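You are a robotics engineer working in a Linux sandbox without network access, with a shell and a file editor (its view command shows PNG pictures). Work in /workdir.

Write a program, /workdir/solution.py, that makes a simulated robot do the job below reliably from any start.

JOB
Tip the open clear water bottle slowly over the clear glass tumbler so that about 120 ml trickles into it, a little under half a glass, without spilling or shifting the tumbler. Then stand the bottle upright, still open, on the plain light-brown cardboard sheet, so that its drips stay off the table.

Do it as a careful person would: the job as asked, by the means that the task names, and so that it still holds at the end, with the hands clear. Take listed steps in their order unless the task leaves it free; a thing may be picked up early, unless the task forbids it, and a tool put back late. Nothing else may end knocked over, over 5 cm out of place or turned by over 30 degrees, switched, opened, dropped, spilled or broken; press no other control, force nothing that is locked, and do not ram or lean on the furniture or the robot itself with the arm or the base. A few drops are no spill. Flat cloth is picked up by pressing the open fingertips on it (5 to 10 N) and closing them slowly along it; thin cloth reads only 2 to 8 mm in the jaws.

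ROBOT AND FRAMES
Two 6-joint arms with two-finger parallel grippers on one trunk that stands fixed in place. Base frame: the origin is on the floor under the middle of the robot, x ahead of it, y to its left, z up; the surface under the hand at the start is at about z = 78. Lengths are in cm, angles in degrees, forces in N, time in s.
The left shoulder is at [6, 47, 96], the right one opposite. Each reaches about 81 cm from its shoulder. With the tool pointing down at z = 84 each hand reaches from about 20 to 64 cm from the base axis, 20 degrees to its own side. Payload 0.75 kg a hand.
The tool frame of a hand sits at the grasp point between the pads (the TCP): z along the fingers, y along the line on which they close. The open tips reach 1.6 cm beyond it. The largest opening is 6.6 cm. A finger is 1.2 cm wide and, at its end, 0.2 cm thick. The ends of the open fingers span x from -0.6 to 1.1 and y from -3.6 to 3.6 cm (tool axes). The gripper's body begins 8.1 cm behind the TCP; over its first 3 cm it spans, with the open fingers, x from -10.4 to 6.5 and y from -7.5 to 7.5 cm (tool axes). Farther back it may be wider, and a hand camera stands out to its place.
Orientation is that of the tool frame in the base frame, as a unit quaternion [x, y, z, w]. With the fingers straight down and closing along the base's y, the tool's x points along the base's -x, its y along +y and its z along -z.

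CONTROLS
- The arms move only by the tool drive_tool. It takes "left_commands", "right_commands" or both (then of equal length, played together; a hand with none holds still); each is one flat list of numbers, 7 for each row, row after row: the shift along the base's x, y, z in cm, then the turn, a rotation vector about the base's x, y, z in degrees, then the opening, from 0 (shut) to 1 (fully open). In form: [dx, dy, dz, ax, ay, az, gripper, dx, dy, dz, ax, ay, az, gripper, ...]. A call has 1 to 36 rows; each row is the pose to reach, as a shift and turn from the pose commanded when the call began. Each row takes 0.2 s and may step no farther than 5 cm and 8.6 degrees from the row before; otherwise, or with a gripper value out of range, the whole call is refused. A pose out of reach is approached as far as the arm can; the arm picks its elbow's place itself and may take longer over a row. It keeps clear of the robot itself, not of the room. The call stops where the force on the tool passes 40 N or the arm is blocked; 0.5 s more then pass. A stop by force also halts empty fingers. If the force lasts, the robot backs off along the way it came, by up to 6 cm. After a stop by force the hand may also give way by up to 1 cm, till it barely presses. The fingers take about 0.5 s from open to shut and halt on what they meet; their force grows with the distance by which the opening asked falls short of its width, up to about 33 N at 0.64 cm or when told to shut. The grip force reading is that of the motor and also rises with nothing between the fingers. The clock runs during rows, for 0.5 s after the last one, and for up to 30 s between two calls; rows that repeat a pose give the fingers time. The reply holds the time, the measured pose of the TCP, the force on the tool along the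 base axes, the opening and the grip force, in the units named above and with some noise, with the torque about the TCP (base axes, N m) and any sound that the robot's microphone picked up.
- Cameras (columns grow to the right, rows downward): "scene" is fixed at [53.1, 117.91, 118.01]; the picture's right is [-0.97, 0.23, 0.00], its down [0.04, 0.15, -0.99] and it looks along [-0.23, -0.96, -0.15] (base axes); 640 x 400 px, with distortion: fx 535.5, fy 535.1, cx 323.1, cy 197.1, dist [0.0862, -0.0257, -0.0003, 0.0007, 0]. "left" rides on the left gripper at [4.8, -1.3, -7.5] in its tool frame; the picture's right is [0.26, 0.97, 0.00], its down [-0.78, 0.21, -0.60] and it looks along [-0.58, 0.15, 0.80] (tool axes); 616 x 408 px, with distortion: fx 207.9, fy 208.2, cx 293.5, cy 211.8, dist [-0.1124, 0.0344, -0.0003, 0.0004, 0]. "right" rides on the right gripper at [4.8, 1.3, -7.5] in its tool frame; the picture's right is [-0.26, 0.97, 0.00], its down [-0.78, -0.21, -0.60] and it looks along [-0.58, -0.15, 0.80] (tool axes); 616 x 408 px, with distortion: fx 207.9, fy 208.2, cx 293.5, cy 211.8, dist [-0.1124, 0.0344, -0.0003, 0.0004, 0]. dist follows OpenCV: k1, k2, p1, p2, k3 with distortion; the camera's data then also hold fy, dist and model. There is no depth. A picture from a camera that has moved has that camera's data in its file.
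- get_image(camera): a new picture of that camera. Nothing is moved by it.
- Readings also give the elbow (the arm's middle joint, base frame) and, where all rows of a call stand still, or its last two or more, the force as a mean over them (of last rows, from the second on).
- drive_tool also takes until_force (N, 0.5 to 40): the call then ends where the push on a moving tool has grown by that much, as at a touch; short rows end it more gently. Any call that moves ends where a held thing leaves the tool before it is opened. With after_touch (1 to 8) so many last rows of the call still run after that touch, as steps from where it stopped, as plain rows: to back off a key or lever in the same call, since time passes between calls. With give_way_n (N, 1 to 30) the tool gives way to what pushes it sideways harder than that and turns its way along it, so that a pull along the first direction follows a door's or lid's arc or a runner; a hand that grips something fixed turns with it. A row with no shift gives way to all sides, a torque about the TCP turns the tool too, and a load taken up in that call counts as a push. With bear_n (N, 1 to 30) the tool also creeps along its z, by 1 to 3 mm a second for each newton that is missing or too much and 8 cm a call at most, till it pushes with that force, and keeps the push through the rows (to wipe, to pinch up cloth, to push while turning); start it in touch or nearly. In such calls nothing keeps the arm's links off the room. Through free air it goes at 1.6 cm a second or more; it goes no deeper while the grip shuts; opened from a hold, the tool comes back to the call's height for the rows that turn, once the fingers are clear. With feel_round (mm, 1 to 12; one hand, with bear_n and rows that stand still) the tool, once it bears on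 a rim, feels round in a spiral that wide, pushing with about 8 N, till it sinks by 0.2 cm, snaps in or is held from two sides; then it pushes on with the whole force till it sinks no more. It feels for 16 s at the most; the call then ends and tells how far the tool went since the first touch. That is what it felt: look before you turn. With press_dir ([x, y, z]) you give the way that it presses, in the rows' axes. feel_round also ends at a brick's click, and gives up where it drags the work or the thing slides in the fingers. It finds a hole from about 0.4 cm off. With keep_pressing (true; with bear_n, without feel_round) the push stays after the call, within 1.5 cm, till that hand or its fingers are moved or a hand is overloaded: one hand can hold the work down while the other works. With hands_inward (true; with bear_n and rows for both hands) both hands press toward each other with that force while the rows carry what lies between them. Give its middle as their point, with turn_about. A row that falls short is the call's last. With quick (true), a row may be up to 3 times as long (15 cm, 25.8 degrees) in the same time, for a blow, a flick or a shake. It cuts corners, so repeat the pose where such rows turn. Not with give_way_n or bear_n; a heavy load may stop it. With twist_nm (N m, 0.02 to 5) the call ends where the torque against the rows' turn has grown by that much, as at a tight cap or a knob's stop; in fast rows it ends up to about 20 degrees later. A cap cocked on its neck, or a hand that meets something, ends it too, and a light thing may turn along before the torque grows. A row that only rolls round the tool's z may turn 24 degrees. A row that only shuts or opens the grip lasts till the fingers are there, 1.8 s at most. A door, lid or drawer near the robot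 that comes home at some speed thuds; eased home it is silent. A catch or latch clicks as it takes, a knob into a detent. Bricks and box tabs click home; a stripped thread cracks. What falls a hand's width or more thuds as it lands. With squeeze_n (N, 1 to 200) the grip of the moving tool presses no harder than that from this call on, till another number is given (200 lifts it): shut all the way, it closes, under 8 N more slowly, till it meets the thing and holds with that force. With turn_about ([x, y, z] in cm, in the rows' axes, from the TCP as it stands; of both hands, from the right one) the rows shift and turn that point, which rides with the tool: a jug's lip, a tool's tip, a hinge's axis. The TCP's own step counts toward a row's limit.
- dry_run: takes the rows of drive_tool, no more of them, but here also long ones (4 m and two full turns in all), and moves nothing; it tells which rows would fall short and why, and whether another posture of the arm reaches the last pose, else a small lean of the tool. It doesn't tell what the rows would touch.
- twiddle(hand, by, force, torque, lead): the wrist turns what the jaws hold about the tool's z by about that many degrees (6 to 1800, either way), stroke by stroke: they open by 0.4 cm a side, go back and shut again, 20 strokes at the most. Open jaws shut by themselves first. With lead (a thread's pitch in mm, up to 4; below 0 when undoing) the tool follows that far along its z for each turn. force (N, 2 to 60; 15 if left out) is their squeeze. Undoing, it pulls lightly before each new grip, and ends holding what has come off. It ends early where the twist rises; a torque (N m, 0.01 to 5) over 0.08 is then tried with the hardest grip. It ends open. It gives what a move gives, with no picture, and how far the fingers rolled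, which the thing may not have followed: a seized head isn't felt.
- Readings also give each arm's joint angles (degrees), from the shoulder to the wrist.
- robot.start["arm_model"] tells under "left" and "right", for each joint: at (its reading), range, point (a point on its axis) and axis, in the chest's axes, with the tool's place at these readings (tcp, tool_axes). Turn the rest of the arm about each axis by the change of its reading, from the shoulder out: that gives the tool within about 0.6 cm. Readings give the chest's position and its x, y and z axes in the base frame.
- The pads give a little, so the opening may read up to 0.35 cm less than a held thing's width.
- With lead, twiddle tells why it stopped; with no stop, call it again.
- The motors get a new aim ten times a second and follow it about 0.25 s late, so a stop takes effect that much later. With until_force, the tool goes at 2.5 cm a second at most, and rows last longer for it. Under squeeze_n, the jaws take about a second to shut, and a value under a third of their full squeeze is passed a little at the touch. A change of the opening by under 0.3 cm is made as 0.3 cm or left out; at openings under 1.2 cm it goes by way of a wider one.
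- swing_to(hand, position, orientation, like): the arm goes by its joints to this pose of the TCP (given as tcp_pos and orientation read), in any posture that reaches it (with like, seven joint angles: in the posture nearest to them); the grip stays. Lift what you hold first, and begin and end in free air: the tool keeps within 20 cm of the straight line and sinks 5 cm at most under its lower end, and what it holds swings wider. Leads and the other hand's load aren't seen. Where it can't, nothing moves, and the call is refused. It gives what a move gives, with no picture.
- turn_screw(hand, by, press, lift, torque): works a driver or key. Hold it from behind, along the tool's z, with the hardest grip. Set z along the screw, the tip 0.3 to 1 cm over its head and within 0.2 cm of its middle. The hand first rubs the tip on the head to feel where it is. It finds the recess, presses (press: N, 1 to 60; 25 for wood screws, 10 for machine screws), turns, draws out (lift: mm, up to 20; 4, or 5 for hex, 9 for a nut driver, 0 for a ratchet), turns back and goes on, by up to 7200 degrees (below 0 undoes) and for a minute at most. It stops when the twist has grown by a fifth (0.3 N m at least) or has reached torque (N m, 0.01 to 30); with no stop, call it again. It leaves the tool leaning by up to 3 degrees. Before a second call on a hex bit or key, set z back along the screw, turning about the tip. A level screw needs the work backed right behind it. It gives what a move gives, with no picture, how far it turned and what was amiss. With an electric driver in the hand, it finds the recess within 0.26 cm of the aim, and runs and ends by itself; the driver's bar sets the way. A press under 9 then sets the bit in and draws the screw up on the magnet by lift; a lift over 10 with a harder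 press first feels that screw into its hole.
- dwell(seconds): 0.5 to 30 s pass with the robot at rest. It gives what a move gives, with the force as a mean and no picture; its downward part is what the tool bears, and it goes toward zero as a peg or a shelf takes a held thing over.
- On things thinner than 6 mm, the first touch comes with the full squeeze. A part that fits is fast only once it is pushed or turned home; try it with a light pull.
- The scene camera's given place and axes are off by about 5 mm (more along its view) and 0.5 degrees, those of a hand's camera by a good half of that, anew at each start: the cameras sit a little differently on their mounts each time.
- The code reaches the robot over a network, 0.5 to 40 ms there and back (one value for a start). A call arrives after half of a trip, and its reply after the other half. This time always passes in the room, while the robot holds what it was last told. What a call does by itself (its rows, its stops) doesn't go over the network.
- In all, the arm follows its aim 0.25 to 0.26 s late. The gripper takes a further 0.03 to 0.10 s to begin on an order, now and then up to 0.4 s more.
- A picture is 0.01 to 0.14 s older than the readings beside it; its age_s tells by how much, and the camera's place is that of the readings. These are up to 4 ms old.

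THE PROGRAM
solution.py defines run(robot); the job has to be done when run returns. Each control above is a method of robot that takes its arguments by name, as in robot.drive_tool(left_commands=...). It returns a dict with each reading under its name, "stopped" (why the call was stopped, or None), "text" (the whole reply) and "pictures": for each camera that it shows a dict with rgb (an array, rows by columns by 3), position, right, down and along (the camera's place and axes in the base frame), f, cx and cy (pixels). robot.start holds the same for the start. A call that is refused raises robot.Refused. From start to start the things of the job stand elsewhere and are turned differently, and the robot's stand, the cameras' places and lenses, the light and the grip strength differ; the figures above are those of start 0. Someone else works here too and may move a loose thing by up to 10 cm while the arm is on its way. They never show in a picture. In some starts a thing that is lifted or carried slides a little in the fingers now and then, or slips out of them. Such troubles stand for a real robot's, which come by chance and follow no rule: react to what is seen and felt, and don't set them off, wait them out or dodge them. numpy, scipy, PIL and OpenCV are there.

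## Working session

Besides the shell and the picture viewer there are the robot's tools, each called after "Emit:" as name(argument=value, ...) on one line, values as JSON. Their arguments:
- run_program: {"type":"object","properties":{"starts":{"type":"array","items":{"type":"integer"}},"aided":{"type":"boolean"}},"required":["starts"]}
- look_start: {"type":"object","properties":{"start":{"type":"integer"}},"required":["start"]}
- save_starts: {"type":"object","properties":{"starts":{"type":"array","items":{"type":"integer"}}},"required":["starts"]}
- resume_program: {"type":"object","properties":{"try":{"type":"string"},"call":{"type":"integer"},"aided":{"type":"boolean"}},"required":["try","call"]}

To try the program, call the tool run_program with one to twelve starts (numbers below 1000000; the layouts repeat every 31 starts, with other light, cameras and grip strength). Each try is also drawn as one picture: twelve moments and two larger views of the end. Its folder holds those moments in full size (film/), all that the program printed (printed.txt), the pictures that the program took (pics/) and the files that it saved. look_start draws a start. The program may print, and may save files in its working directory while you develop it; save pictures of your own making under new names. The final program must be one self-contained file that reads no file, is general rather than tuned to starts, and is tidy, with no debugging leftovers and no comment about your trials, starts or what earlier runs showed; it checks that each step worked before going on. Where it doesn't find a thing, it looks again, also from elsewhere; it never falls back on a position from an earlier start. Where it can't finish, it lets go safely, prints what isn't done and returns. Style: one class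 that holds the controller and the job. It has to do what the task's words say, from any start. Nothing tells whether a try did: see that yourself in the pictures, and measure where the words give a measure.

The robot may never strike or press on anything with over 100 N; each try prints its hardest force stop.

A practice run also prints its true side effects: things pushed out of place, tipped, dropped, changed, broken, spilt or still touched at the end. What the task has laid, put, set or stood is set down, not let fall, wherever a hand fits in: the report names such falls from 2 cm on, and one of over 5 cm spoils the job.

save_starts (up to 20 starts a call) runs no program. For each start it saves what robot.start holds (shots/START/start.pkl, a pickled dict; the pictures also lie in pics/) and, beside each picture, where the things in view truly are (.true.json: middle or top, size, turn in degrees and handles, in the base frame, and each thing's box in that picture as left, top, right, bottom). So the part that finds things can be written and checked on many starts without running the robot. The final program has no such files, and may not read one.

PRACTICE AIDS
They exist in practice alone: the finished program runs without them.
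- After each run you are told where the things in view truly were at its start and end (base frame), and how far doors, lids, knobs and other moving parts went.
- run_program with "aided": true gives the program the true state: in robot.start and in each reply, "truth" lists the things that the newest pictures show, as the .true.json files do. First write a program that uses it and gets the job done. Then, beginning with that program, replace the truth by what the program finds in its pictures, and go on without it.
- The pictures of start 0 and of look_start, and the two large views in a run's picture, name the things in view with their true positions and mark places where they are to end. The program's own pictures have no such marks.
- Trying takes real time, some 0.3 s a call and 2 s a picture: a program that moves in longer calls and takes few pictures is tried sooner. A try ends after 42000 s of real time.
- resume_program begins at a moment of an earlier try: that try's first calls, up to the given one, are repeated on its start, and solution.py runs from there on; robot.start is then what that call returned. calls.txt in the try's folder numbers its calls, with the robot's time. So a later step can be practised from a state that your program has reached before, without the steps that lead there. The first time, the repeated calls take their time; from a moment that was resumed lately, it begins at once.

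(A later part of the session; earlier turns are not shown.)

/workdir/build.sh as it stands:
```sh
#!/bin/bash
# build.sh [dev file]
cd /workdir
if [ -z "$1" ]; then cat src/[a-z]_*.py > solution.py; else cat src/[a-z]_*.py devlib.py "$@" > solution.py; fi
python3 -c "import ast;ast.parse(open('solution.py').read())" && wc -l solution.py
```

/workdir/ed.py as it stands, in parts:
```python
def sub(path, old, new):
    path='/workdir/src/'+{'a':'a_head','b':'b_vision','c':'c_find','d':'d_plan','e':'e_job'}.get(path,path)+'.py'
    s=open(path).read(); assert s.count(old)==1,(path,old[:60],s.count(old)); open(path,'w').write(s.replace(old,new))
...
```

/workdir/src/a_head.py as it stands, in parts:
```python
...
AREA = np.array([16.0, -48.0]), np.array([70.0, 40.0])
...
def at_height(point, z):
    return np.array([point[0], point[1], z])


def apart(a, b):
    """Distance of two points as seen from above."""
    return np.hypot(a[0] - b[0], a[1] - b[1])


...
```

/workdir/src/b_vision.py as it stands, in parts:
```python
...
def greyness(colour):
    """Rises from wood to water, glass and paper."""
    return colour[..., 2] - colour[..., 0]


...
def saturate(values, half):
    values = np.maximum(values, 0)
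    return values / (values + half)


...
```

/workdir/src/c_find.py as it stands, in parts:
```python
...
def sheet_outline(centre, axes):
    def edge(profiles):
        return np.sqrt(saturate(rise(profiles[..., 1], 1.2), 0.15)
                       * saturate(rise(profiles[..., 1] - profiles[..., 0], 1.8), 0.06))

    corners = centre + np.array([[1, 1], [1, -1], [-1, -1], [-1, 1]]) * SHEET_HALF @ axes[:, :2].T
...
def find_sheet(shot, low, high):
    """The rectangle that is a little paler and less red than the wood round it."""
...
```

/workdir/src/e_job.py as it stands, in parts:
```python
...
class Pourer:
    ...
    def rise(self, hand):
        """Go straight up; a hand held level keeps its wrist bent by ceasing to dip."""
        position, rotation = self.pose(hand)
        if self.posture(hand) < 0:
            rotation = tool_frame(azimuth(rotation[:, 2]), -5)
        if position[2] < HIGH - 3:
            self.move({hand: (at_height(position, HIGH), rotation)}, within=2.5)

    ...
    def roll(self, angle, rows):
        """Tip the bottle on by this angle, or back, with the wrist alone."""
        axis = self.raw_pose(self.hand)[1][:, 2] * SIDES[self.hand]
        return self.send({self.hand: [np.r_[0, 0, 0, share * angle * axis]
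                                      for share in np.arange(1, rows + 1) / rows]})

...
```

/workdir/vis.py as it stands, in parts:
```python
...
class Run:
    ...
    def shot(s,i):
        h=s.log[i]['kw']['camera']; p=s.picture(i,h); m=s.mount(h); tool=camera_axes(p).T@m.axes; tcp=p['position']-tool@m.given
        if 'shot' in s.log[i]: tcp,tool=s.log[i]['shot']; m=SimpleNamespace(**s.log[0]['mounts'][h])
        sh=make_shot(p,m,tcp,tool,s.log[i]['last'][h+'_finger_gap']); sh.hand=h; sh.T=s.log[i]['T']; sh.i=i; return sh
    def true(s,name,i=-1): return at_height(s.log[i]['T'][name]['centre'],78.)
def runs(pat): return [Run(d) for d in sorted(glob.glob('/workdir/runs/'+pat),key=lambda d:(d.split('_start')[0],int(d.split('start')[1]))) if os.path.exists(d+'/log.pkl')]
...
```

```bash
cd /workdir && sed -n 1,330p src/e_job.py
```

```text
# ---------------------------------------------------------------- the robot and its job

class Pourer:
    """Drives both arms, keeps an estimate of where things are, and does the job step by step."""

    def __init__(self, robot):
        self.robot, self.reading = robot, robot.start
        self.models = robot.start["arm_model"]
        self.chest = np.array(robot.start["chest position"])
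        self.shoulders = {hand: self.chest + self.models[hand]["point"][1] for hand in SIDES}
        self.opening = {hand: 1.0 for hand in SIDES}
        self.mounts = {hand: find_mount(robot.start["pictures"][hand], *self.raw_pose(hand), self.gap(hand))
                       for hand in SIDES}
        self.state = np.zeros(20)
        self.cover = np.diag(np.r_[JOINT_ERRORS, JOINT_ERRORS, np.full(6, 30.0)] ** 2)
        self.sheet_yaw = 0.0
        self.hand = self.watcher = None  # the hand that pours, and the one that looks on
        self.grip = None  # the held bottle's foot and axis in the tool's frame
        self.stand = None  # the spot from which it was lifted, and the hand's direction there
        self.level = FLOOR_HEIGHT  # of the water in the tumbler
        self.brink = 72.0  # from this tilt on the water is soon to come

    # ------------------------------------------------------------ readings and the estimate

    def raw_pose(self, hand):
        return (np.array(self.reading[hand + "_tcp_pos"]),
                Rotation.from_quat(self.reading[hand + "_orientation"]).as_matrix())

    def gap(self, hand):
        return self.reading[hand + "_finger_gap"]

    def joints(self, hand):
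        axes, points = joint_lines(self.models[hand], self.reading[hand + "_joint angles"])
        return axes, points + self.chest

    def corrected(self, hand, position, rotation):
        """A pose as the motors give it, set right by the estimated joint offsets."""
        axes, points = self.joints(hand)
        offsets = self.state[SLOTS[hand]]
        return (position + np.radians(offsets) @ np.cross(axes, position - points),
                turn(offsets @ axes) @ rotation)

    def pose(self, hand):
        return self.corrected(hand, *self.raw_pose(hand))

    def place(self, name):
        return at_height(self.state[SLOTS[name]], TABLE)

    def look(self, hand):
        picture = self.robot.get_image(camera=hand)["pictures"][hand]
        mount = self.mounts[hand]
        tool = camera_axes(picture).T @ mount.axes
        pose = self.corrected(hand, picture["position"] - tool @ mount.given, tool)
        shot = make_shot(picture, mount, *pose, self.gap(hand))
        shot.hand, shot.joints, shot.state = hand, self.joints(hand), self.state.copy()
        return shot

    def sway(self, hand, joints, point):
        """How a point that is reckoned from this hand moves with each entry of the estimate."""
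        slopes = np.zeros((3, len(self.state)))
        slopes[:, SLOTS[hand]] = np.radians(np.cross(joints[0], point - joints[1])).T
        return slopes

    def update(self, slopes, wanted):
        """A Kalman step toward slopes @ state = wanted, in units of the noise, unless that is unlikely."""
        surprise = wanted - slopes @ self.state
        spread = np.linalg.inv(slopes @ self.cover @ slopes.T + np.eye(len(wanted)))
        if surprise @ spread @ surprise > 30:
            return False
        gain = self.cover @ slopes.T @ spread
        self.state = self.state + gain @ surprise
        self.cover = self.cover - gain @ slopes @ self.cover
        return True

    def loosen(self, name, amount):
        self.cover[SLOTS[name], SLOTS[name]] += np.diag(np.ones_like(self.state[SLOTS[name]]) * amount ** 2)

    def learn(self, shot, name, fit):
        """Take in one sighting of a thing that stands on the table, also if it has been moved."""
        weights = sight_weights(fit.point - shot.position, fit.depth_noise)
        leaning = np.zeros((2, len(self.state)))
        leaning[:, SLOTS[shot.hand]] = np.cross(shot.joints[0], fit.axis).T[:2]
        slopes = np.vstack([weights @ self.sway(shot.hand, shot.joints, fit.point), leaning / 2])
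        wanted = slopes @ shot.state + np.r_[weights @ ((TABLE + fit.height) * UP - fit.point),
                                             -np.degrees(fit.axis[:2]) / 2]
        slopes[:3, SLOTS[name]] = -weights[:, :2]
        self.loosen(shot.hand, 0.06 * JOINT_ERRORS)
        if not self.update(slopes, wanted):
            cover = self.cover.copy()
            self.loosen(name, 20.0)
            if not self.update(slopes, wanted):
                self.cover = cover
                return False
        if name == "sheet":
            self.sheet_yaw = fit.yaw
        return True

    def spot(self, shot, name, reach=13.0):
        """Look for a thing at and round its last place, and take in where it is now."""
        place = self.place(name)
        fit = (name == "tumbler" and confirm_tumbler(shot, place)
               or FINDERS[name](shot, place[:2] - reach, np.minimum(place[:2] + reach, AREA[1])))
        return fit is not None and self.learn(shot, name, fit)

    def held_bottle(self):
        position, rotation = self.pose(self.hand)
        return position + rotation @ self.grip.foot, rotation @ self.grip.axis

    # ------------------------------------------------------------ moving

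    def send(self, rows, **options):
        commands = {hand + "_commands": np.c_[steps, np.full(len(steps), self.opening[hand])].ravel().tolist()
                    for hand, steps in rows.items()}
        self.reading = self.robot.drive_tool(**commands, **options)
        if self.grip is not None and self.gap(self.hand) < LOST_GAP:
            raise Setback()
        return self.reading["stopped"]

    def drive(self, paths, **options):
        """Play a row of poses for each hand, as steps from where that hand is measured to be."""
        now = {hand: self.pose(hand) for hand in paths}
        return self.send({hand: [np.r_[p - now[hand][0], turn_between(now[hand][1], r)] for p, r in path]
                          for hand, path in paths.items()}, **options)

    def way_to(self, hand, goal):
        """How far the hand is from a pose; 2.5 degrees count as a centimetre."""
        position, rotation = self.pose(hand)
        return max(np.linalg.norm(goal[0] - position), np.linalg.norm(turn_between(rotation, goal[1])) / 2.5)

    def move(self, goals, step=3.0, leg=12, within=1.0):
        """Go straight to a pose for each hand, by `step` a row and `leg` rows a call."""
        stops = tries = 0
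        rest = max(self.way_to(*item) for item in goals.items())
        while rest > within and tries < 4:
            rows = int(np.ceil(rest / step))
            shares = np.r_[np.arange(1, rows + 1) / rows, 1][:leg + 1 if rows <= leg else leg]
            stopped = self.drive({hand: between(self.pose(hand), goal, shares) for hand, goal in goals.items()})
            stops += bool(stopped)
            if stops > 4:
                raise Failure("an arm was stopped: " + stopped)
            before, rest = rest, max(self.way_to(*item) for item in goals.items())
            tries = 0 if stopped else tries + (rows <= leg or rest > before - step)
        return rest <= within

    def rise(self, hand):
        """Go straight up; a hand held level keeps its wrist bent by ceasing to dip."""
        position, rotation = self.pose(hand)
        if self.posture(hand) < 0:
            rotation = tool_frame(azimuth(rotation[:, 2]), -5)
        if position[2] < HIGH - 3:
            self.move({hand: (at_height(position, HIGH), rotation)}, within=2.5)

    def swing(self, hand, position, rotation):
        """Change between the postures with the wrist bent down and up, high over the table."""
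        angles = arm_joints(self.shoulders[hand], position, rotation)[0]
        like = np.insert(angles, 2, 0.0) * [-SIDES[hand], 1, 1, 1, -SIDES[hand], 1, -SIDES[hand]]
        self.reading = self.robot.swing_to(hand=hand, position=position.tolist(), like=like.tolist(),
                                           orientation=Rotation.from_matrix(rotation).as_quat().tolist())
        self.loosen(hand, 0.3 * JOINT_ERRORS)

    def posture(self, hand):
        """1 with the wrist bent down, -1 with it bent up, 0 with the elbow or the forearm turned over."""
        elbow, roll, bend = self.reading[hand + "_joint angles"][3:6]
        return np.sign(bend) * (elbow > ELBOW_OFFSET + 3 and abs(roll) < 120)

    def go_over(self, hand, position, rotation, bend=1):
        """Bring the empty hand to this pose's place, high over the table."""
        self.rise(hand)
        position = at_height(position, max(position[2], HIGH))
        if self.posture(hand) != bend:
            outward = azimuth(position - self.shoulders[hand])
            spot = at_height(self.shoulders[hand] + 42 * heading(outward), HIGH)
            self.swing(hand, spot, tool_frame(outward, 60 if bend > 0 else 0))
        self.move({hand: (position, rotation)}, within=2.0)

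    def roll(self, angle, rows):
        """Tip the bottle on by this angle, or back, with the wrist alone."""
        axis = self.raw_pose(self.hand)[1][:, 2] * SIDES[self.hand]
        return self.send({self.hand: [np.r_[0, 0, 0, share * angle * axis]
                                      for share in np.arange(1, rows + 1) / rows]})

    def nudge(self, goal, rows, **options):
        """One short call toward a pose, with the hand that pours."""
        path = between(self.pose(self.hand), goal, np.arange(1, rows + 1) / rows)
        return self.drive({self.hand: path}, **options)

    def bearing(self):
        return -self.reading[self.hand + "_wrist_force"][2]

    def take_up_slack(self):
        """Urge the hand upward till it is about to rise; else the shoulder sticks and the hand dips."""
        start, rotation = self.pose(self.hand)
        for _ in range(5):
            self.nudge((at_height(start, self.pose(self.hand)[0][2] + 1), rotation), 2)
            if self.pose(self.hand)[0][2] > start[2] + 0.3 or self.bearing() > BEARING:
                break

    def set_fingers(self, opening):
        self.opening[self.hand] = opening
        self.send({self.hand: np.zeros((4, 6))}, squeeze_n=SQUEEZE)

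    @staticmethod
    def side_pose(hand, x, y, z, yaw, pitch):
        return np.array([x, y * SIDES[hand], z], float), tool_frame(yaw * SIDES[hand], pitch)

    # ------------------------------------------------------------ finding the things

    def survey(self, names):
        """Look over the table with both hands, from more places if need be, till all is found."""
        for hand in SIDES:
            self.rise(hand)
            if self.posture(hand) != 1:
                self.go_over(hand, *self.side_pose(hand, *PARKED))
        seen = {name: [] for name in names}
        for poses in SURVEYS:
            for pose in poses:
                self.move({hand: self.side_pose(hand, *pose) for hand in SIDES}, within=2.0)
                for shot in [self.look(hand) for hand in SIDES]:
                    for name in names:
                        fit = FINDERS[name](shot, *AREA)
                        seen[name] += [(shot, fit)] if fit is not None else []
            agreed = {name: agreeing(seen[name]) for name in names}
            if all(len(group) > 1 for group in agreed.values()):
                break
        for name, group in agreed.items():
            self.loosen(name, 20.0)
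            if not any([self.learn(shot, name, fit) for shot, fit in group]):
                raise Failure(f"the {name} was not found")

    def choose_hand(self):
        """Give the bottle to the arm that can best take it, pour and set it down."""
        def cost(hand):
            shoulder, tumbler = self.shoulders[hand], self.place("tumbler")
            return (side_approach(shoulder, self.place("bottle"), tumbler, STAND_OFF)[0]
                    + 2 * plan_pour(shoulder, usual_grip(), -SIDES[hand], tumbler)[0] * (not self.filled())
                    + plan_place(shoulder, self.place("sheet"), self.sheet_yaw, tumbler)[0])

        self.hand, self.watcher = sorted(SIDES, key=cost)

    def pouring_arm(self):
        """The pouring arm with its hand and what that holds, as balls."""
        position, rotation = self.pose(self.hand)
        corners = [self.shoulders[self.hand], self.reading[self.hand + "_elbow"],
                   position - WRIST_TO_TCP * rotation[:, 2]]
        links = np.vstack([np.linspace(start, end, 7) for start, end in zip(corners, corners[1:])])
        hand = HAND if self.grip is None else np.vstack([HAND, bottle_balls(self.grip, (3, 8, 13, 18))])
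        return np.vstack([np.c_[links, np.full(len(links), 4.0)],
                          np.c_[position + hand[:, :3] @ rotation.T, hand[:, 3]]])

    def watch(self, points, target, distance, elevation, toward, lowest=0.0):
        """Put the watching hand where it has these points in view."""
        hand = self.watcher
        pose = plan_look(self.shoulders[hand], self.mounts[hand], self.pouring_arm(), points, target,
                         distance, elevation, toward, lowest)
        self.go_over(hand, *pose)
        self.move({hand: pose}, within=2.0 if lowest else 0.8)

    def glimpse(self, name, swerve=0, distance=20):
        """Look down on a thing with the watching hand. False if it isn't seen."""
        place = self.place(name)
        points = place + np.vstack([(12 if name == "sheet" else 8) * CIRCLE, 4 * CIRCLE + TOPS[name] * UP])
        self.watch(points, place, distance, 0.0, azimuth(place - self.shoulders[self.watcher]) + swerve, HIGH)
        return self.spot(self.look(self.watcher), name)

    def locate(self, name):
        """Look for a thing from one side after another till it is seen."""
        if not any(self.glimpse(name, *lookout) for lookout in LOOKOUTS):
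            raise Failure(f"the {name} was not found")

    def moved(self, places):
        """Look with the watching hand whether one of these things has left its place."""
        shot = self.look(self.watcher)
        for name in places:
            self.spot(shot, name)
        return self.elsewhere(places)

    def elsewhere(self, places):
        return any(apart(place, self.place(name)) > 2.0 for name, place in places.items())

    def places(self, *names):
        return {name: self.place(name) for name in names}

    # ------------------------------------------------------------ taking and carrying the bottle

    def reach_for_bottle(self):
        """Come down behind the bottle. Gives the approach's direction, or None if things have moved."""
        hand, places = self.hand, self.places("bottle", "tumbler")
        _, yaw = side_approach(self.shoulders[hand], places["bottle"], places["tumbler"], STAND_OFF)
        position = places["bottle"] + GRIP_HEIGHT * UP - STAND_OFF * heading(yaw)
        self.go_over(self.watcher, *self.side_pose(self.watcher, *PARKED))
        self.go_over(hand, position, tool_frame(yaw, 0), -1)
        for height in (104.0, 96.0, position[2] + 1):
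            if self.moved(places):
                return None
            self.move({hand: (at_height(position, height), tool_frame(yaw, GRIP_PITCH))}, 2.0, 5, 1.2)
        return yaw

    def close_in(self, yaw):
        """Steer the open fingers round the bottle by the hand's own camera. Gives the grip, or None."""
        hand = self.hand
        stages = [STAND_OFF, 9.0, 5.5, 3.2, 1.2, -GRIP_DEPTH]
        fit, sightings = None, []
        for _ in range(16):
            shot = self.look(hand)
            fit = fit and fit_bottle(shot, fit.foot, fit.axis, 0.5, 1.5)
            if fit is None or fit.label < 0.3:
                fit = seek_bottle(shot, self.place("bottle"))
            if fit.label < 0.3 or apart(fit.foot, self.place("bottle")) > 5:
                return None
            sightings.append((shot, fit))
            middle, axis = fit.foot + GRIP_HEIGHT * fit.axis, fit.axis
            rotation = turn(np.degrees(np.cross(UP, axis))) @ tool_frame(yaw, GRIP_PITCH)
            way = unit(np.cross(rotation[:, 1], axis))
            ahead, aside, above = np.array([way, rotation[:, 1], axis]) @ (middle - shot.tcp)
            lined_up = abs(aside) < max(0.25, 0.1 * ahead) and abs(above) < max(0.6, 0.2 * ahead)
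            if lined_up and ahead < 0.45 - GRIP_DEPTH:
                for seen, found in sightings[:2]:
                    self.learn(seen, "bottle", found)
                return grip_of(shot, fit)
            back = max([s for s in stages if s < ahead - 1.0] + stages[-1:]) if lined_up else max(ahead, stages[-1])
            goal = middle - back * way, rotation
            rows = int(np.ceil(self.way_to(hand, goal)))
            if self.drive({hand: between(self.pose(hand), goal, np.r_[np.arange(1, rows + 1) / rows, 1])}):
                return None
        return None

    def back_off(self, distance):
        """Draw the open hand straight back and a little up."""
```

```bash
cd /workdir && sed -n 331,650p src/e_job.py
```

```text
        self.take_up_slack()
        start, rotation = self.pose(self.hand)
        way = 0.3 * UP - unit(at_height(rotation[:, 2], 0))
        for done in [d for d in (1.0, 2.0, 3.5) if d < distance] + [distance]:
            self.move({self.hand: (start + done * way, rotation)}, 1.0, 4, 0.5 if done < 4 else 1.5)

    def measure_grip(self):
        """See how the bottle lies in the fingers now. False if it can't be made out."""
        fit = fit_grip(self.look(self.hand), self.grip, self.gap(self.hand))
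        self.grip = fit or self.grip
        return fit is not None

    def check_grip(self):
        if not self.measure_grip():
            raise Setback()

    def upright(self, yaw):
        """Tool axes that point along yaw and hold the bottle upright."""
        rotation = tool_frame(yaw, GRIP_PITCH)
        return turn(np.degrees(np.cross(rotation @ self.grip.axis, UP))) @ rotation

    def holding_at(self, foot, yaw):
        rotation = self.upright(yaw)
        return foot - rotation @ self.grip.foot, rotation

    def holding_yaw(self):
        return azimuth(self.pose(self.hand)[1][:, 2])

    def lift(self):
        """Lift the bottle off the table. One that is too far out is first drawn nearer, barely touching."""
        start, rotation = self.pose(self.hand)
        shift = plan_slide(self.shoulders[self.hand], start, rotation, self.grip, self.place("tumbler"))
        self.take_up_slack()
        for _ in range(12 if shift.any() else 0):
            position = self.pose(self.hand)[0]
            rest = at_height(start + shift - position, 0)
            if rest @ unit(shift) < 0.7 or not grip_is_good(self.grip):
                break
            lighten = np.clip((BEARING - self.bearing()) / 6, -0.3, 0.8)
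            self.nudge((position + 1.5 * unit(rest) + lighten * UP, rotation), 3)
            self.check_grip()
        self.stand = self.held_bottle()[0], azimuth(rotation[:, 2])
        for height in (2.0, CARRY_HEIGHT):
            if not grip_is_good(self.grip):
                raise Setback()
            self.move({self.hand: self.holding_at(at_height(self.stand[0], TABLE + height), self.stand[1])}, 1.0, 3)
            self.check_grip()
        if self.held_bottle()[0][2] < TABLE + CARRY_HEIGHT / 2:
            raise Setback()

    def take_bottle(self):
        for _ in range(5):
            self.choose_hand()
            yaw = self.reach_for_bottle()
            if yaw is None:
                continue
            grip = self.close_in(yaw)
            if grip is not None:
                self.set_fingers(0.0)
                self.grip, self.stand = grip, None
                self.check_grip()
                return self.lift()
            ahead = (self.place("bottle") - self.pose(self.hand)[0]) @ heading(yaw)
            self.back_off(max(9.0 - ahead, 1.0))
            self.survey(["bottle"])
        raise Failure("the bottle could not be picked up")

    def hold_at_height(self, height):
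        foot = at_height(self.held_bottle()[0], TABLE + height)
        self.move({self.hand: self.holding_at(foot, self.holding_yaw())}, 1.0, 4)

    def carry(self, foot, yaw, places, height=CARRY_HEIGHT):
        """Carry the upright bottle till its foot hangs over a spot. False if a thing moves meanwhile."""
        self.hold_at_height(height)
        hand, goal = self.hand, self.holding_at(at_height(foot, TABLE + height), yaw)
        stops = plan_carry(self.shoulders[hand], self.pose(hand), goal, self.grip, self.place("tumbler"))
        legs = [(position + rotation @ self.grip.foot, azimuth(rotation[:, 2]))
                for position, rotation in waypoints(stops, 8.0)]
        for leg in legs:
            self.move({hand: self.holding_at(*leg)}, 1.2, 4, 1.0 if leg is legs[-1] else 2.0)
            self.check_grip()
            if self.moved(places):
                return False
        if apart(self.held_bottle()[0], foot) > 2.5:
            raise Failure("the arm does not reach far enough with the bottle")
        return True

    # ------------------------------------------------------------ pouring
    # The estimate rests from the moment that `scene` is made: all is then measured in the watcher's pictures.

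    def tipped(self):
        return tilt(self.held_bottle()[1])

    def pouring_pose(self, yaw, angle, rim):
        upright, sense = self.upright(yaw), -SIDES[self.hand]
        return pour_position(upright, self.grip, sense, rim), rolled(upright, self.grip, sense, angle)

    def come_alongside(self, attempt):
        """Bring the upright bottle beside the tumbler and the watcher opposite it. Gives what that sees."""
        height = CARRY_HEIGHT if self.glimpse("tumbler") else CLEAR_HEIGHT
        places = self.places("tumbler")
        rim = places["tumbler"] + RIM_HEIGHT * UP
        _, yaw = plan_pour(self.shoulders[self.hand], self.grip, -SIDES[self.hand], places["tumbler"])
        position, rotation = self.pouring_pose(yaw, POUR_TILT, rim)
        if not self.carry(position + self.upright(yaw) @ self.grip.foot, yaw, places, height):
            return None
        points = places["tumbler"] + np.vstack([3.5 * CIRCLE, 4 * CIRCLE + RIM_HEIGHT * UP, 2.5 * CIRCLE + 17 * UP])
        self.watch(points, rim, 20.0, 19.0, azimuth(-rotation @ self.grip.axis) + (0, 0, 40, -40)[attempt % 4])
        if not self.spot(self.look(self.watcher), "tumbler"):
            self.locate("tumbler")
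            return None
        if self.elsewhere(places):
            return None
        if not grip_is_good(self.grip):
            raise Setback()
        self.hold_at_height(CARRY_HEIGHT)
        tumbler = confirm_tumbler(self.look(self.watcher), self.place("tumbler"))
        return tumbler and SimpleNamespace(tumbler=tumbler, yaw=yaw, offset=np.zeros(3), level=self.level, view=None)

    def sight_mouth(self, shot, scene):
        """Follow the ring at the bottle's neck: how far it is, across the view, from its reckoned place."""
        foot, axis = self.held_bottle()
        expected = foot + RING_HEIGHT * axis + scene.offset
        centre, match = fit_ring(shot, expected, axis)
        if match > 0.15:
            ray = unit(centre - shot.position)
            seen = centre - foot - RING_HEIGHT * axis
            scene.offset = seen - ray * (ray @ seen)
        return match > 0.15

    def lip_is_safe(self, scene):
        lip = lip_of(*self.held_bottle()) + scene.offset - scene.tumbler.point
        return np.hypot(*lip[:2]) < 2.3 + 0.06 * max(POUR_TILT - 7 - self.tipped(), 0) and lip[2] > 1.5

    def aim(self, scene):
        """Tip the bottle to just short of pouring, with its mouth over the tumbler."""
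        def pose(angle):
            return self.pouring_pose(scene.yaw, angle, scene.tumbler.point - scene.offset)

        self.move({self.hand: (self.pose(self.hand)[0], pose(READY_TILT - 15)[1])}, 1.2, 6)
        for _ in range(4):
            self.move({self.hand: pose(READY_TILT)}, 0.8, 6, 0.4)
            self.measure_grip()
            shot = self.look(self.watcher)
            if not self.sight_mouth(shot, scene) or not still_there(shot, scene.tumbler):
                return False
            if self.way_to(self.hand, pose(READY_TILT)) < 0.6:
                break
        return self.lip_is_safe(scene)

    def gauge(self, shot, scene, rise=1.5):
        """Read the water's level, which can only have risen by so much. False if it doesn't show."""
        levels = np.arange(max(self.level - 0.4, scene.level + 0.1), self.level + rise, 0.05)
        level, share = water_level(wall_view(shot, scene.tumbler), scene.view, np.r_[scene.level, levels])
        if share > 0.2:
            self.level = level
        return share > 0.2

    def poured(self):
        return volume_at(self.level) * GAUGE_FACTOR

    def trickle(self, scene):
        """Tip the bottle on little by little, and back when enough has run out. False if it is cut short."""
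        history, dry, flowing, enough, last_seen = [], None, False, False, 0.0
        while self.tipped() < MAX_TILT and not enough:
            shot = self.look(self.watcher)
            self.sight_mouth(shot, scene)
            if not self.lip_is_safe(scene) or not still_there(shot, scene.tumbler):
                break
            if scene.view is None:
                scene.view = wall_view(shot, scene.tumbler)
            shows, grey = self.gauge(shot, scene), floor_greyness(shot, scene.tumbler)
            history.append((self.reading["time_s"], self.poured()))
            volume, rate = trend(history[-5:])
            enough = volume + STOPPING_TIME * rate >= AMOUNT
            if dry is None or self.tipped() < self.brink:
                dry = grey
            if shows or not flowing:
                last_seen = self.tipped()
            flowing = flowing or grey > dry + 0.03 or volume > history[0][1] + 6
            self.trace(shot, scene, grey - dry, rate, shows)
            if self.tipped() > last_seen + BLIND_TILT:
                break
            if not flowing:
                self.roll(1.5 if self.tipped() < self.brink else 0.6, 1)
            elif not enough:
                wanted = np.clip((AMOUNT - volume) / 5, TRICKLE / 2, TRICKLE)
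                self.roll(np.clip(0.1 * wanted - 0.06 * rate, 0, 0.5) if shows else 0.3, 1)
        reached = self.tipped()
        self.roll(-12, 3)
        self.roll(READY_TILT - self.tipped(), 6)
        self.reading = self.robot.dwell(seconds=2.0)
        shot = self.look(self.watcher)
        gauged = scene.view is not None and still_there(shot, scene.tumbler) and self.gauge(shot, scene, 3.0)
        self.brink = max(self.brink, reached - 4)
        return gauged and enough

    def trace(self, *values):
        pass

    def right_bottle(self):
        """Bring the tipped bottle upright, at carrying height."""
        upright = self.upright(self.holding_yaw())
        position = at_height(self.pose(self.hand)[0], TABLE + CARRY_HEIGHT - (upright @ self.grip.foot)[2])
        if self.tipped() > READY_TILT - 15:
            self.move({self.hand: (position, rolled(upright, self.grip, -SIDES[self.hand], READY_TILT - 15))}, 1.0, 3)
        self.move({self.hand: (position, upright)}, 1.5, 6)

    def filled(self):
        return self.poured() >= AMOUNT - LEEWAY

    def pour(self):
        for attempt in range(6):
            scene = self.come_alongside(attempt)
            if scene is None:
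                continue
            while not self.filled() and self.aim(scene) and self.trickle(scene):
                pass
            self.right_bottle()
            self.check_grip()
            if self.filled():
                return
        raise Failure("the water could not be poured")

    # ------------------------------------------------------------ setting the bottle down

    def set_down(self, foot, yaw):
        """Lower the bottle till the table carries it, let go and draw back."""
        self.move({self.hand: self.holding_at(at_height(foot, TABLE + 2.0), yaw)}, 0.8, 3, 0.5)
        stalls = 0
        for _ in range(20):
            height = self.held_bottle()[0][2]
            stopped = self.drive({self.hand: [self.holding_at(at_height(foot, height - s), yaw) for s in (0.25, 0.5)]})
            sunk = height - self.held_bottle()[0][2]
            stalls = stalls + 1 if sunk < 0.12 and height < TABLE + 1.5 else 0
            if stalls == 3 or stopped or height < TABLE - 2.0:
                break
        self.let_go()

    def let_go(self):
        self.state[SLOTS["bottle"]] = self.held_bottle()[0][:2]
        self.loosen("bottle", 2.0)
        self.grip = None
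        self.set_fingers(1.0)
        self.back_off(9.0)

    def stand_bottle(self):
        self.glimpse("sheet")
        for _ in range(4):
            places = self.places("sheet")
            _, foot, yaw = plan_place(self.shoulders[self.hand], places["sheet"], self.sheet_yaw, self.place("tumbler"))
            if self.carry(foot, yaw, places):
                self.locate("sheet")
                if not self.elsewhere(places):
                    return self.set_down(foot, yaw)
        raise Failure("the bottle could not be brought to the sheet")

    def stands_on_sheet(self):
        self.spot(self.look(self.watcher), "sheet")
        self.locate("bottle")
        offset = (self.place("bottle") - self.place("sheet")) @ turn(self.sheet_yaw * UP)[:, :2]
        return (np.abs(offset) < SHEET_HALF - BOTTLE_RADIUS + 0.3).all()

    # ------------------------------------------------------------ the whole job

    def put_away(self):
        """If the bottle is still in the hand, stand it where it stood, or else where it is."""
        if self.grip is not None and self.gap(self.hand) > LOST_GAP:
            with suppress(Setback, Failure):
                if self.tipped() > 20:
                    self.right_bottle()
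                if self.stand and apart(self.stand[0], self.held_bottle()[0]) > 2.5:
                    self.carry(*self.stand, {})
            with suppress(Setback):
                self.set_down(self.held_bottle()[0], self.holding_yaw())
        if self.grip is not None:
            self.let_go()

    def withdraw(self):
        if self.hand is not None:
            self.go_over(self.watcher, *self.side_pose(self.watcher, *PARKED))
            self.rise(self.hand)

    def do_job(self):
        self.survey(["bottle", "tumbler", "sheet"])
        for _ in range(5):
            try:
                self.take_bottle()
                if not self.filled():
                    self.pour()
                self.stand_bottle()
                if self.stands_on_sheet():
                    return
            except Setback:
                self.put_away()
                self.survey(["bottle"])
        raise Failure("the bottle could not be stood on the sheet")

    def run(self):
        try:
            self.do_job()
            print(f"Poured about {self.poured():.0f} ml; the bottle stands on the sheet.")
        except (Failure, self.robot.Refused) as trouble:
            print(f"Not done: {trouble}. About {self.poured():.0f} ml are in the tumbler, "
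                  "and the bottle is not known to stand on the sheet.")
        try:
            self.put_away()
            self.withdraw()
        except (Failure, Setback, self.robot.Refused) as trouble:
            print(f"The hands could not be drawn back: {trouble}")


def run(robot):
    Pourer(robot).run()
```

```bash
cd /workdir && cat t37.py; cat sm.sh; cat devlib.py | head -80; cat dev1.py; ls runs 2>/dev/null | tail -20; ls
```

```text
from vis import *
import sys
ims=[]
for a in sys.argv[1:]:
    name,i=a.split(':'); i=int(i); r=Run(name); sh=r.shot(i); p=at_height(r.log[i]['state'][18:20],78); f=find_sheet(sh,p[:2]-13,p[:2]+13)
    print(a,f and (f.foot,f.yaw,f.quality))
    ims.append(draw(sh,sheet_outline(f.point,turn(np.degrees(np.cross(UP,f.axis)))@turn(f.yaw*UP)) if f else [],.8,txt=a))
grid(ims,2)
#!/bin/bash
# one line of oddities per run
for d in $(ls -d /workdir/runs/$1_start* | sort -t t -k3 -n); do r=$(basename $d)
echo "$r: $(grep -h 'STOP\|SHORT\|RAISED\|-> False\|close_in -> None\|reach_for_bottle -> None\|come_alongside -> None' $d/say.txt | sed -E 's/^\[([0-9]+) [0-9.]+\]/\1/; s/np.float64//g; s/ gap .*//; s/row [0-9]+ .*(force|blocked).*/\1/; s/[][{}()'"'"':,]//g; s/ move//; s/-> //; s/ +/ /g' | cut -c1-50 | head -${2:-9} | tr '\n' ';')"
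done


# ======== dev harness
import pickle as _pickle, traceback as _tb, time as _time
np.set_printoptions(precision=2, suppress=True, linewidth=200)
class Proxy:
    def __init__(s, robot):
        s._r = robot; s.start = robot.start; s.Refused = robot.Refused; s.log = []; s.truth = {}; s.marks = []
        s._note('start', {}, robot.start)
    def _note(s, name, kw, rep):
        t = rep.get('truth')
        if t:
            for th in (t['things'] if isinstance(t, dict) else t): s.truth[th['name']] = th
        d = {k: v for k, v in rep.items() if k not in ('pictures', 'text', 'truth')}
        d['call'] = name; d['kw'] = kw; d['cams'] = list(rep.get('pictures') or {})
        if t: d['truth'] = {th['name']: th for th in (t['things'] if isinstance(t, dict) else t) if th['name'] in ('water bottle', 'tumbler', 'packing board', 'kitchen scale')}
        import sys
        f = sys._getframe(2); names = []
        while f and len(names) < 6: names.append(f.f_code.co_name); f = f.f_back
        d['where'] = names
        if 'sound' in rep.get('text', '') or 'heard' in rep.get('text', ''): d['text'] = rep['text']
        s.log.append(d)
    def __getattr__(s, name):
        f = getattr(s._r, name)
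        def call(**kw):
            try: rep = f(**kw)
            except s.Refused as e:
                s.log.append(dict(call=name, kw=kw, refused=str(e), cams=[], where=[])); raise
            s._note(name, kw, rep); return rep
        return call
    def true(s, name): return at_height(s.truth[name]['centre'], 78.0)
    def save(s): _pickle.dump(s.log, open('log.pkl', 'wb'))
def dev_run(robot, job):
    p = Proxy(robot)
    try: job(p)
    except Exception: print(_tb.format_exc()[-1500:])
    finally: p.save()
def true_err(r,P):
    return ' '.join(f"{n[0]}{(P.place(n)-r.true(m))[:2]}" for n,m in [('bottle','water bottle'),('tumbler','tumbler'),('sheet','packing board')] if m in r.truth)
class Dev(Pourer):
    def __init__(s,r):
        Pourer.__init__(s,r); r.log[0]['mounts']={h:dict(axes=m.axes,given=m.given,position=m.position) for h,m in s.mounts.items()}
        for n in 'survey choose_hand reach_for_bottle close_in measure_grip take_bottle carry come_alongside aim trickle pour set_down stand_bottle back_off locate glimpse lift set_fingers stands_on_sheet put_away withdraw'.split(): s.wrap(n)
    def say(s,*a):
        t=' '.join(str(x) for x in a); s.robot.log[-1].setdefault('say',[]).append(t); open('say.txt','a').write(f"[{len(s.robot.log)-1} {s.reading['time_s']}] {t}\n")
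    def wrap(s,n):
        f=getattr(s,n)
        def g(*a,**k):
            try: v=f(*a,**k)
            except (Setback,Failure) as e: s.say(n,'RAISED',type(e).__name__,e); raise
            r=s.robot; b=r.truth.get('water bottle',{})
            o=f"{n} {[x for x in a if isinstance(x,str)] or ''} -> {v if not isinstance(v,SimpleNamespace) else 'ok'} {s.hand}"
            if n in('survey','spot'): o+=' '+true_err(r,s)+(f" at {s.place(a[1])[:2]}" if n=='spot' else '')
            elif s.grip is not None and s.hand and n not in ('glimpse','locate','take_bottle','pour','carry'):
                ft,ax=s.held_bottle(); u=usual_grip()
                o+=f" gap {s.gap(s.hand)} grip {np.round(s.grip.foot+9.5*s.grip.axis,1)} {np.round(np.degrees(np.cross(u.axis,s.grip.axis)))} mid {np.round(ft+10.65*ax,1)} tilt {tilt(ax):.1f}"
            if n=='measure_grip': o+=f" q {getattr(s.grip,'quality',0):.2f}"
            if n in('measure_grip','close_in','stand_bottle'): o+=f" TRUE {b.get('centre')} {b.get('tilt')}"
            if n=='trickle':
                o+=f" level {s.level:.2f} vol {s.poured():.0f}"; print(f"trickle {v} {s.poured():.0f} ml",end='; ')
            if n=='come_alongside' and v: s.robot.log[-1]['scene']=(v.tumbler.foot,v.tumbler.axis); o+=f" match {v.tumbler.match}"
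            s.say(o); return v
        setattr(s,n,g)
    def look(s,h):
        sh=Pourer.look(s,h); d=s.robot.log[-1]; d['shot']=(sh.tcp,sh.tool); d['state']=s.state.copy(); d['grip']=None if s.grip is None else (s.grip.foot,s.grip.axis); d['hand']=s.hand
        d['held']=None if s.grip is None else s.held_bottle(); s.last_shot=sh; return sh
    def send(s,rows,**k):
        try: v=Pourer.send(s,rows,**k)
        finally:
            s.robot.log[-1]['pose']={h:s.pose(h) for h in SIDES}
            if s.reading['stopped']: s.say('STOP',list(rows),s.reading['stopped'][:150])
        return v
    def move(s,goals,*a,**k):
        v=Pourer.move(s,goals,*a,**k)
        if not v: s.say('SHORT',{h:round(s.way_to(h,g),1) for h,g in goals.items()},s.robot.log[-1]['where'][4:])
        return v
    def trace(s,shot,scene,wet,rate,shows):
        ft,ax=s.held_bottle(); b=s.robot.truth.get('water bottle',{})
        s.say(f"  tilt {tilt(ax):.1f} ({b.get('tilt')}) wet {wet:.3f} level {s.level:.2f} {shows} vol {s.poured():.0f} rate {rate:.1f} lip {lip_of(ft,ax)+scene.offset-scene.tumbler.point} off {scene.offset}")
def job(r):
    P=Dev(r)
    try: P.run()
    finally: print(P.hand,'t',P.reading['time_s'],'calls',len(r.log),'stops',sum(bool(d.get('stopped')) for d in r.log))
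def run(robot): dev_run(robot,job)
017_start5
017_start9
018_start1
018_start16
018_start2
018_start23
018_start5
018_start9
019_start10
019_start11
019_start12
019_start13
019_start14
019_start17
019_start18
019_start2
019_start6
019_start7
019_start8
019_start9
avg.py
build.sh
common.py
crop.py
dev1.py
dev2.py
dev3.py
devlib.py
e1.py
e2.py
e3.py
e4.py
ed.py
exp1.py
exp2.py
exp3.py
exp4.py
explib.py
fits.pkl
model.json
mont.py
obs.pkl
ov.py
pics
reach.py
runs
shots
sm.sh
solution.py
src
src_v1
ss.sh
start0
t1.py
t10.py
t11.py
t12.py
t13.py
t14.py
t15.py
t16.py
t17.py
t18.pkl
t18.py
t19.py
t2.py
t20.py
t21.py
t22.py
t23.py
t24.py
t25.py
t26.py
t27.py
t28.py
t29.py
t3.py
t30.py
t31.py
t32.py
t33.py
t34.py
t35.py
t36.py
t37.py
t4.py
t5.py
t6.py
t7.py
t8.py
t9.py
tbl.py
tq.py
tr.sh
view
vis.py
z1.py
```

```bash
cd /workdir && cat vis.py ed.py; python3 t37.py 019_start14:192 019_start14:203; ls runs | wc -l; du -sh runs; df -h /workdir | tail -1; nproc
```

```text
import glob,pickle,json
for f in sorted(glob.glob('/workdir/src/[abcd]_*.py')): exec(compile(open(f).read(),f,'exec'))
np.set_printoptions(precision=2,suppress=True,linewidth=200)
def mount_of(start,h):
    p=start['pictures'][h]; R=Rotation.from_quat(start[h+'_orientation']).as_matrix()
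    return SimpleNamespace(axes=np.array([p['right'],p['down'],p['along']])@R,position=R.T@(p['position']-np.array(start[h+'_tcp_pos'])),shift=np.zeros(3))
def draw(shot,pieces,k=1,box=None,txt='',col=(0,0,255)):
    im=np.uint8(np.clip(np.exp(shot.colour)-12,0,255)*(.6+.4*shot.free[...,None]))[:,:,::-1]
    if box is None: box=(0,0,im.shape[1],im.shape[0])
    x0,y0,w,h=[int(v) for v in box]
    im=cv2.warpAffine(im,np.array([[k,0,-k*x0],[0,k,-k*y0]],float),(int(w*k),int(h*k)),flags=cv2.INTER_CUBIC)
    for p in pieces:
        for u in project(shot,p.points if hasattr(p,'points') else p): cv2.circle(im,tuple(np.int32((u-[x0,y0])*k*8)),6,col,-1,cv2.LINE_AA,3)
    cv2.putText(im,txt,(3,13),0,.45,(0,255,255),1,cv2.LINE_AA); return im
def grid(ims,cols,out='/workdir/view/a.png'):
    ims=list(ims)
    while len(ims)%cols: ims.append(ims[0]*0)
    cv2.imwrite(out,np.vstack([np.hstack(ims[i:i+cols]) for i in range(0,len(ims),cols)]))
import os
class Run:
    def __init__(s,name):
        s.dir=name if '/' in name else '/workdir/runs/'+name; s.name=os.path.basename(s.dir); s.start=int(s.name.split('start')[1])
        s.log=pickle.load(open(s.dir+'/log.pkl','rb')); s.mounts={}
        s.pics=[]; last=s.log[0]; truth={}
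        for i,d in enumerate(s.log):
            if 'left_tcp_pos' in d: last=d
            truth={**truth,**d.get('truth',{})}; d['T']=truth; d['last']=last
            if d['call']=='get_image': s.pics.append((i,d['kw']['camera']))
    def picture(s,i,h):
        fs=sorted((f[:-4] for f in glob.glob(s.dir+'/pics/*.png') if not os.path.basename(f).startswith('000')),key=lambda f:int(os.path.basename(f).split('_')[0]))
        f=fs[len(fs)-len(s.pics)+s.pics.index((i,h))]; assert f.endswith(h),(f,h)
        p=json.load(open(f+'.json')); p['rgb']=cv2.imread(f+'.png')[:,:,::-1]
        for k in ('position','right','down','along'): p[k]=np.array(p[k])
        return p
    def mount(s,h):
        if h not in s.mounts:
            i=[i for i,c in s.pics if c==h][0]; d=dict(s.log[i]['last']); d['pictures']={h:s.picture(i,h)}
            s.mounts[h]=find_mount(d['pictures'][h],np.array(d[h+'_tcp_pos']),Rotation.from_quat(d[h+'_orientation']).as_matrix(),d[h+'_finger_gap'])
        return s.mounts[h]
    def shot(s,i):
        h=s.log[i]['kw']['camera']; p=s.picture(i,h); m=s.mount(h); tool=camera_axes(p).T@m.axes; tcp=p['position']-tool@m.given
        if 'shot' in s.log[i]: tcp,tool=s.log[i]['shot']; m=SimpleNamespace(**s.log[0]['mounts'][h])
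        sh=make_shot(p,m,tcp,tool,s.log[i]['last'][h+'_finger_gap']); sh.hand=h; sh.T=s.log[i]['T']; sh.i=i; return sh
    def true(s,name,i=-1): return at_height(s.log[i]['T'][name]['centre'],78.)
def runs(pat): return [Run(d) for d in sorted(glob.glob('/workdir/runs/'+pat),key=lambda d:(d.split('_start')[0],int(d.split('start')[1]))) if os.path.exists(d+'/log.pkl')]
def ring_pts(c,r,n=40): return c+r*spokes(UP,heading(0),np.linspace(0,360,n))
def sub(path, old, new):
    path='/workdir/src/'+{'a':'a_head','b':'b_vision','c':'c_find','d':'d_plan','e':'e_job'}.get(path,path)+'.py'
    s=open(path).read(); assert s.count(old)==1,(path,old[:60],s.count(old)); open(path,'w').write(s.replace(old,new))
def cut(path, start, end, new):
    path='/workdir/src/'+{'a':'a_head','b':'b_vision','c':'c_find','d':'d_plan','e':'e_job'}.get(path,path)+'.py'
    s=open(path).read(); assert s.count(start)==1,(start,s.count(start)); a=s.index(start); b=s.index(end,a+1) if end else len(s); open(path,'w').write(s[:a]+new+s[b:])
019_start14:192 (array([ 30.13, -12.41,  79.16]), np.float64(1.6364822231044007), np.float64(0.4458921455407096))
019_start14:203 (array([ 34.85, -12.61,  78.15]), np.float64(2.6328240026210663), np.float64(0.4079832327072209))
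56
1.6G	runs
/dev/vda        252G  3.1G   79G   4% /
2
```

View /workdir/view/a.png

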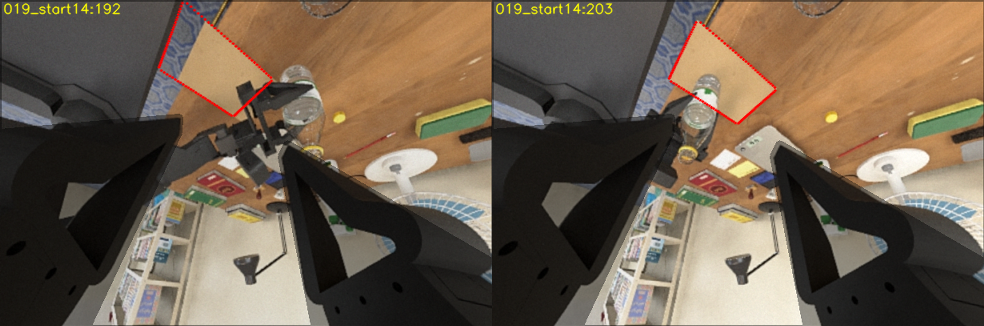

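```bash
cd /workdir && cat > t38.py <<'EOF'
from vis import *
import sys
errs=[];miss=0;n=0
for r in runs('018*')+runs('019*'):
    for i,h in r.pics:
        d=r.log[i]; w=d['where']
        if 'state' not in d or h==d.get('hand'): continue
        later=[k for k in range(i) if any('trickle ' in s for s in r.log[k].get('say',[]))]
        if not later or 'trickle' in w or 'aim' in w: continue
        sh=r.shot(i); p=at_height(d['state'][18:20],78); f=find_sheet(sh,p[:2]-13,np.minimum(p[:2]+13,AREA[1])); n+=1
        if f is None: miss+=1; continue
        e=apart(f.foot,r.true('packing board',i)); errs.append(e)
        if e>2.2: print(r.name,i,np.round(f.foot-r.true('packing board',i),1),round(f.quality,2),w[3:5])
print(n,'miss',miss,np.quantile(errs,[.5,.9,1]))
EOF
time python3 t38.py
python3 - <<'EOF'
import sys; sys.path.insert(0,'/workdir')
from ed import *
sub('c','''        return np.sqrt(saturate(rise(profiles[..., 1], 1.2), 0.15)
                       * saturate(rise(profiles[..., 1] - profiles[..., 0], 1.8), 0.06))
''','''        brown_inside = np.clip(-5 * np.roll(greyness(profiles), -6, axis=1), 0, 1)
        return brown_inside * np.sqrt(saturate(rise(profiles[..., 1], 1.2), 0.15)
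                                      * saturate(rise(profiles[..., 1] - profiles[..., 0], 1.8), 0.06))
''')
EOF
time python3 t38.py
```

```text
019_start14 192 [-4.3  1.3  1.2] 0.45 ['carry', 'g']
213 miss 17 [0.54 1.16 4.46]
213 miss 21 [0.52 1.14 1.41]
real	0m19.897s
user	0m19.477s
sys	0m0.268s

real	0m19.194s
user	0m19.112s
sys	0m0.284s
```

```bash
cd /workdir && ./build.sh dev1.py
```

```text
1590 solution.py
```

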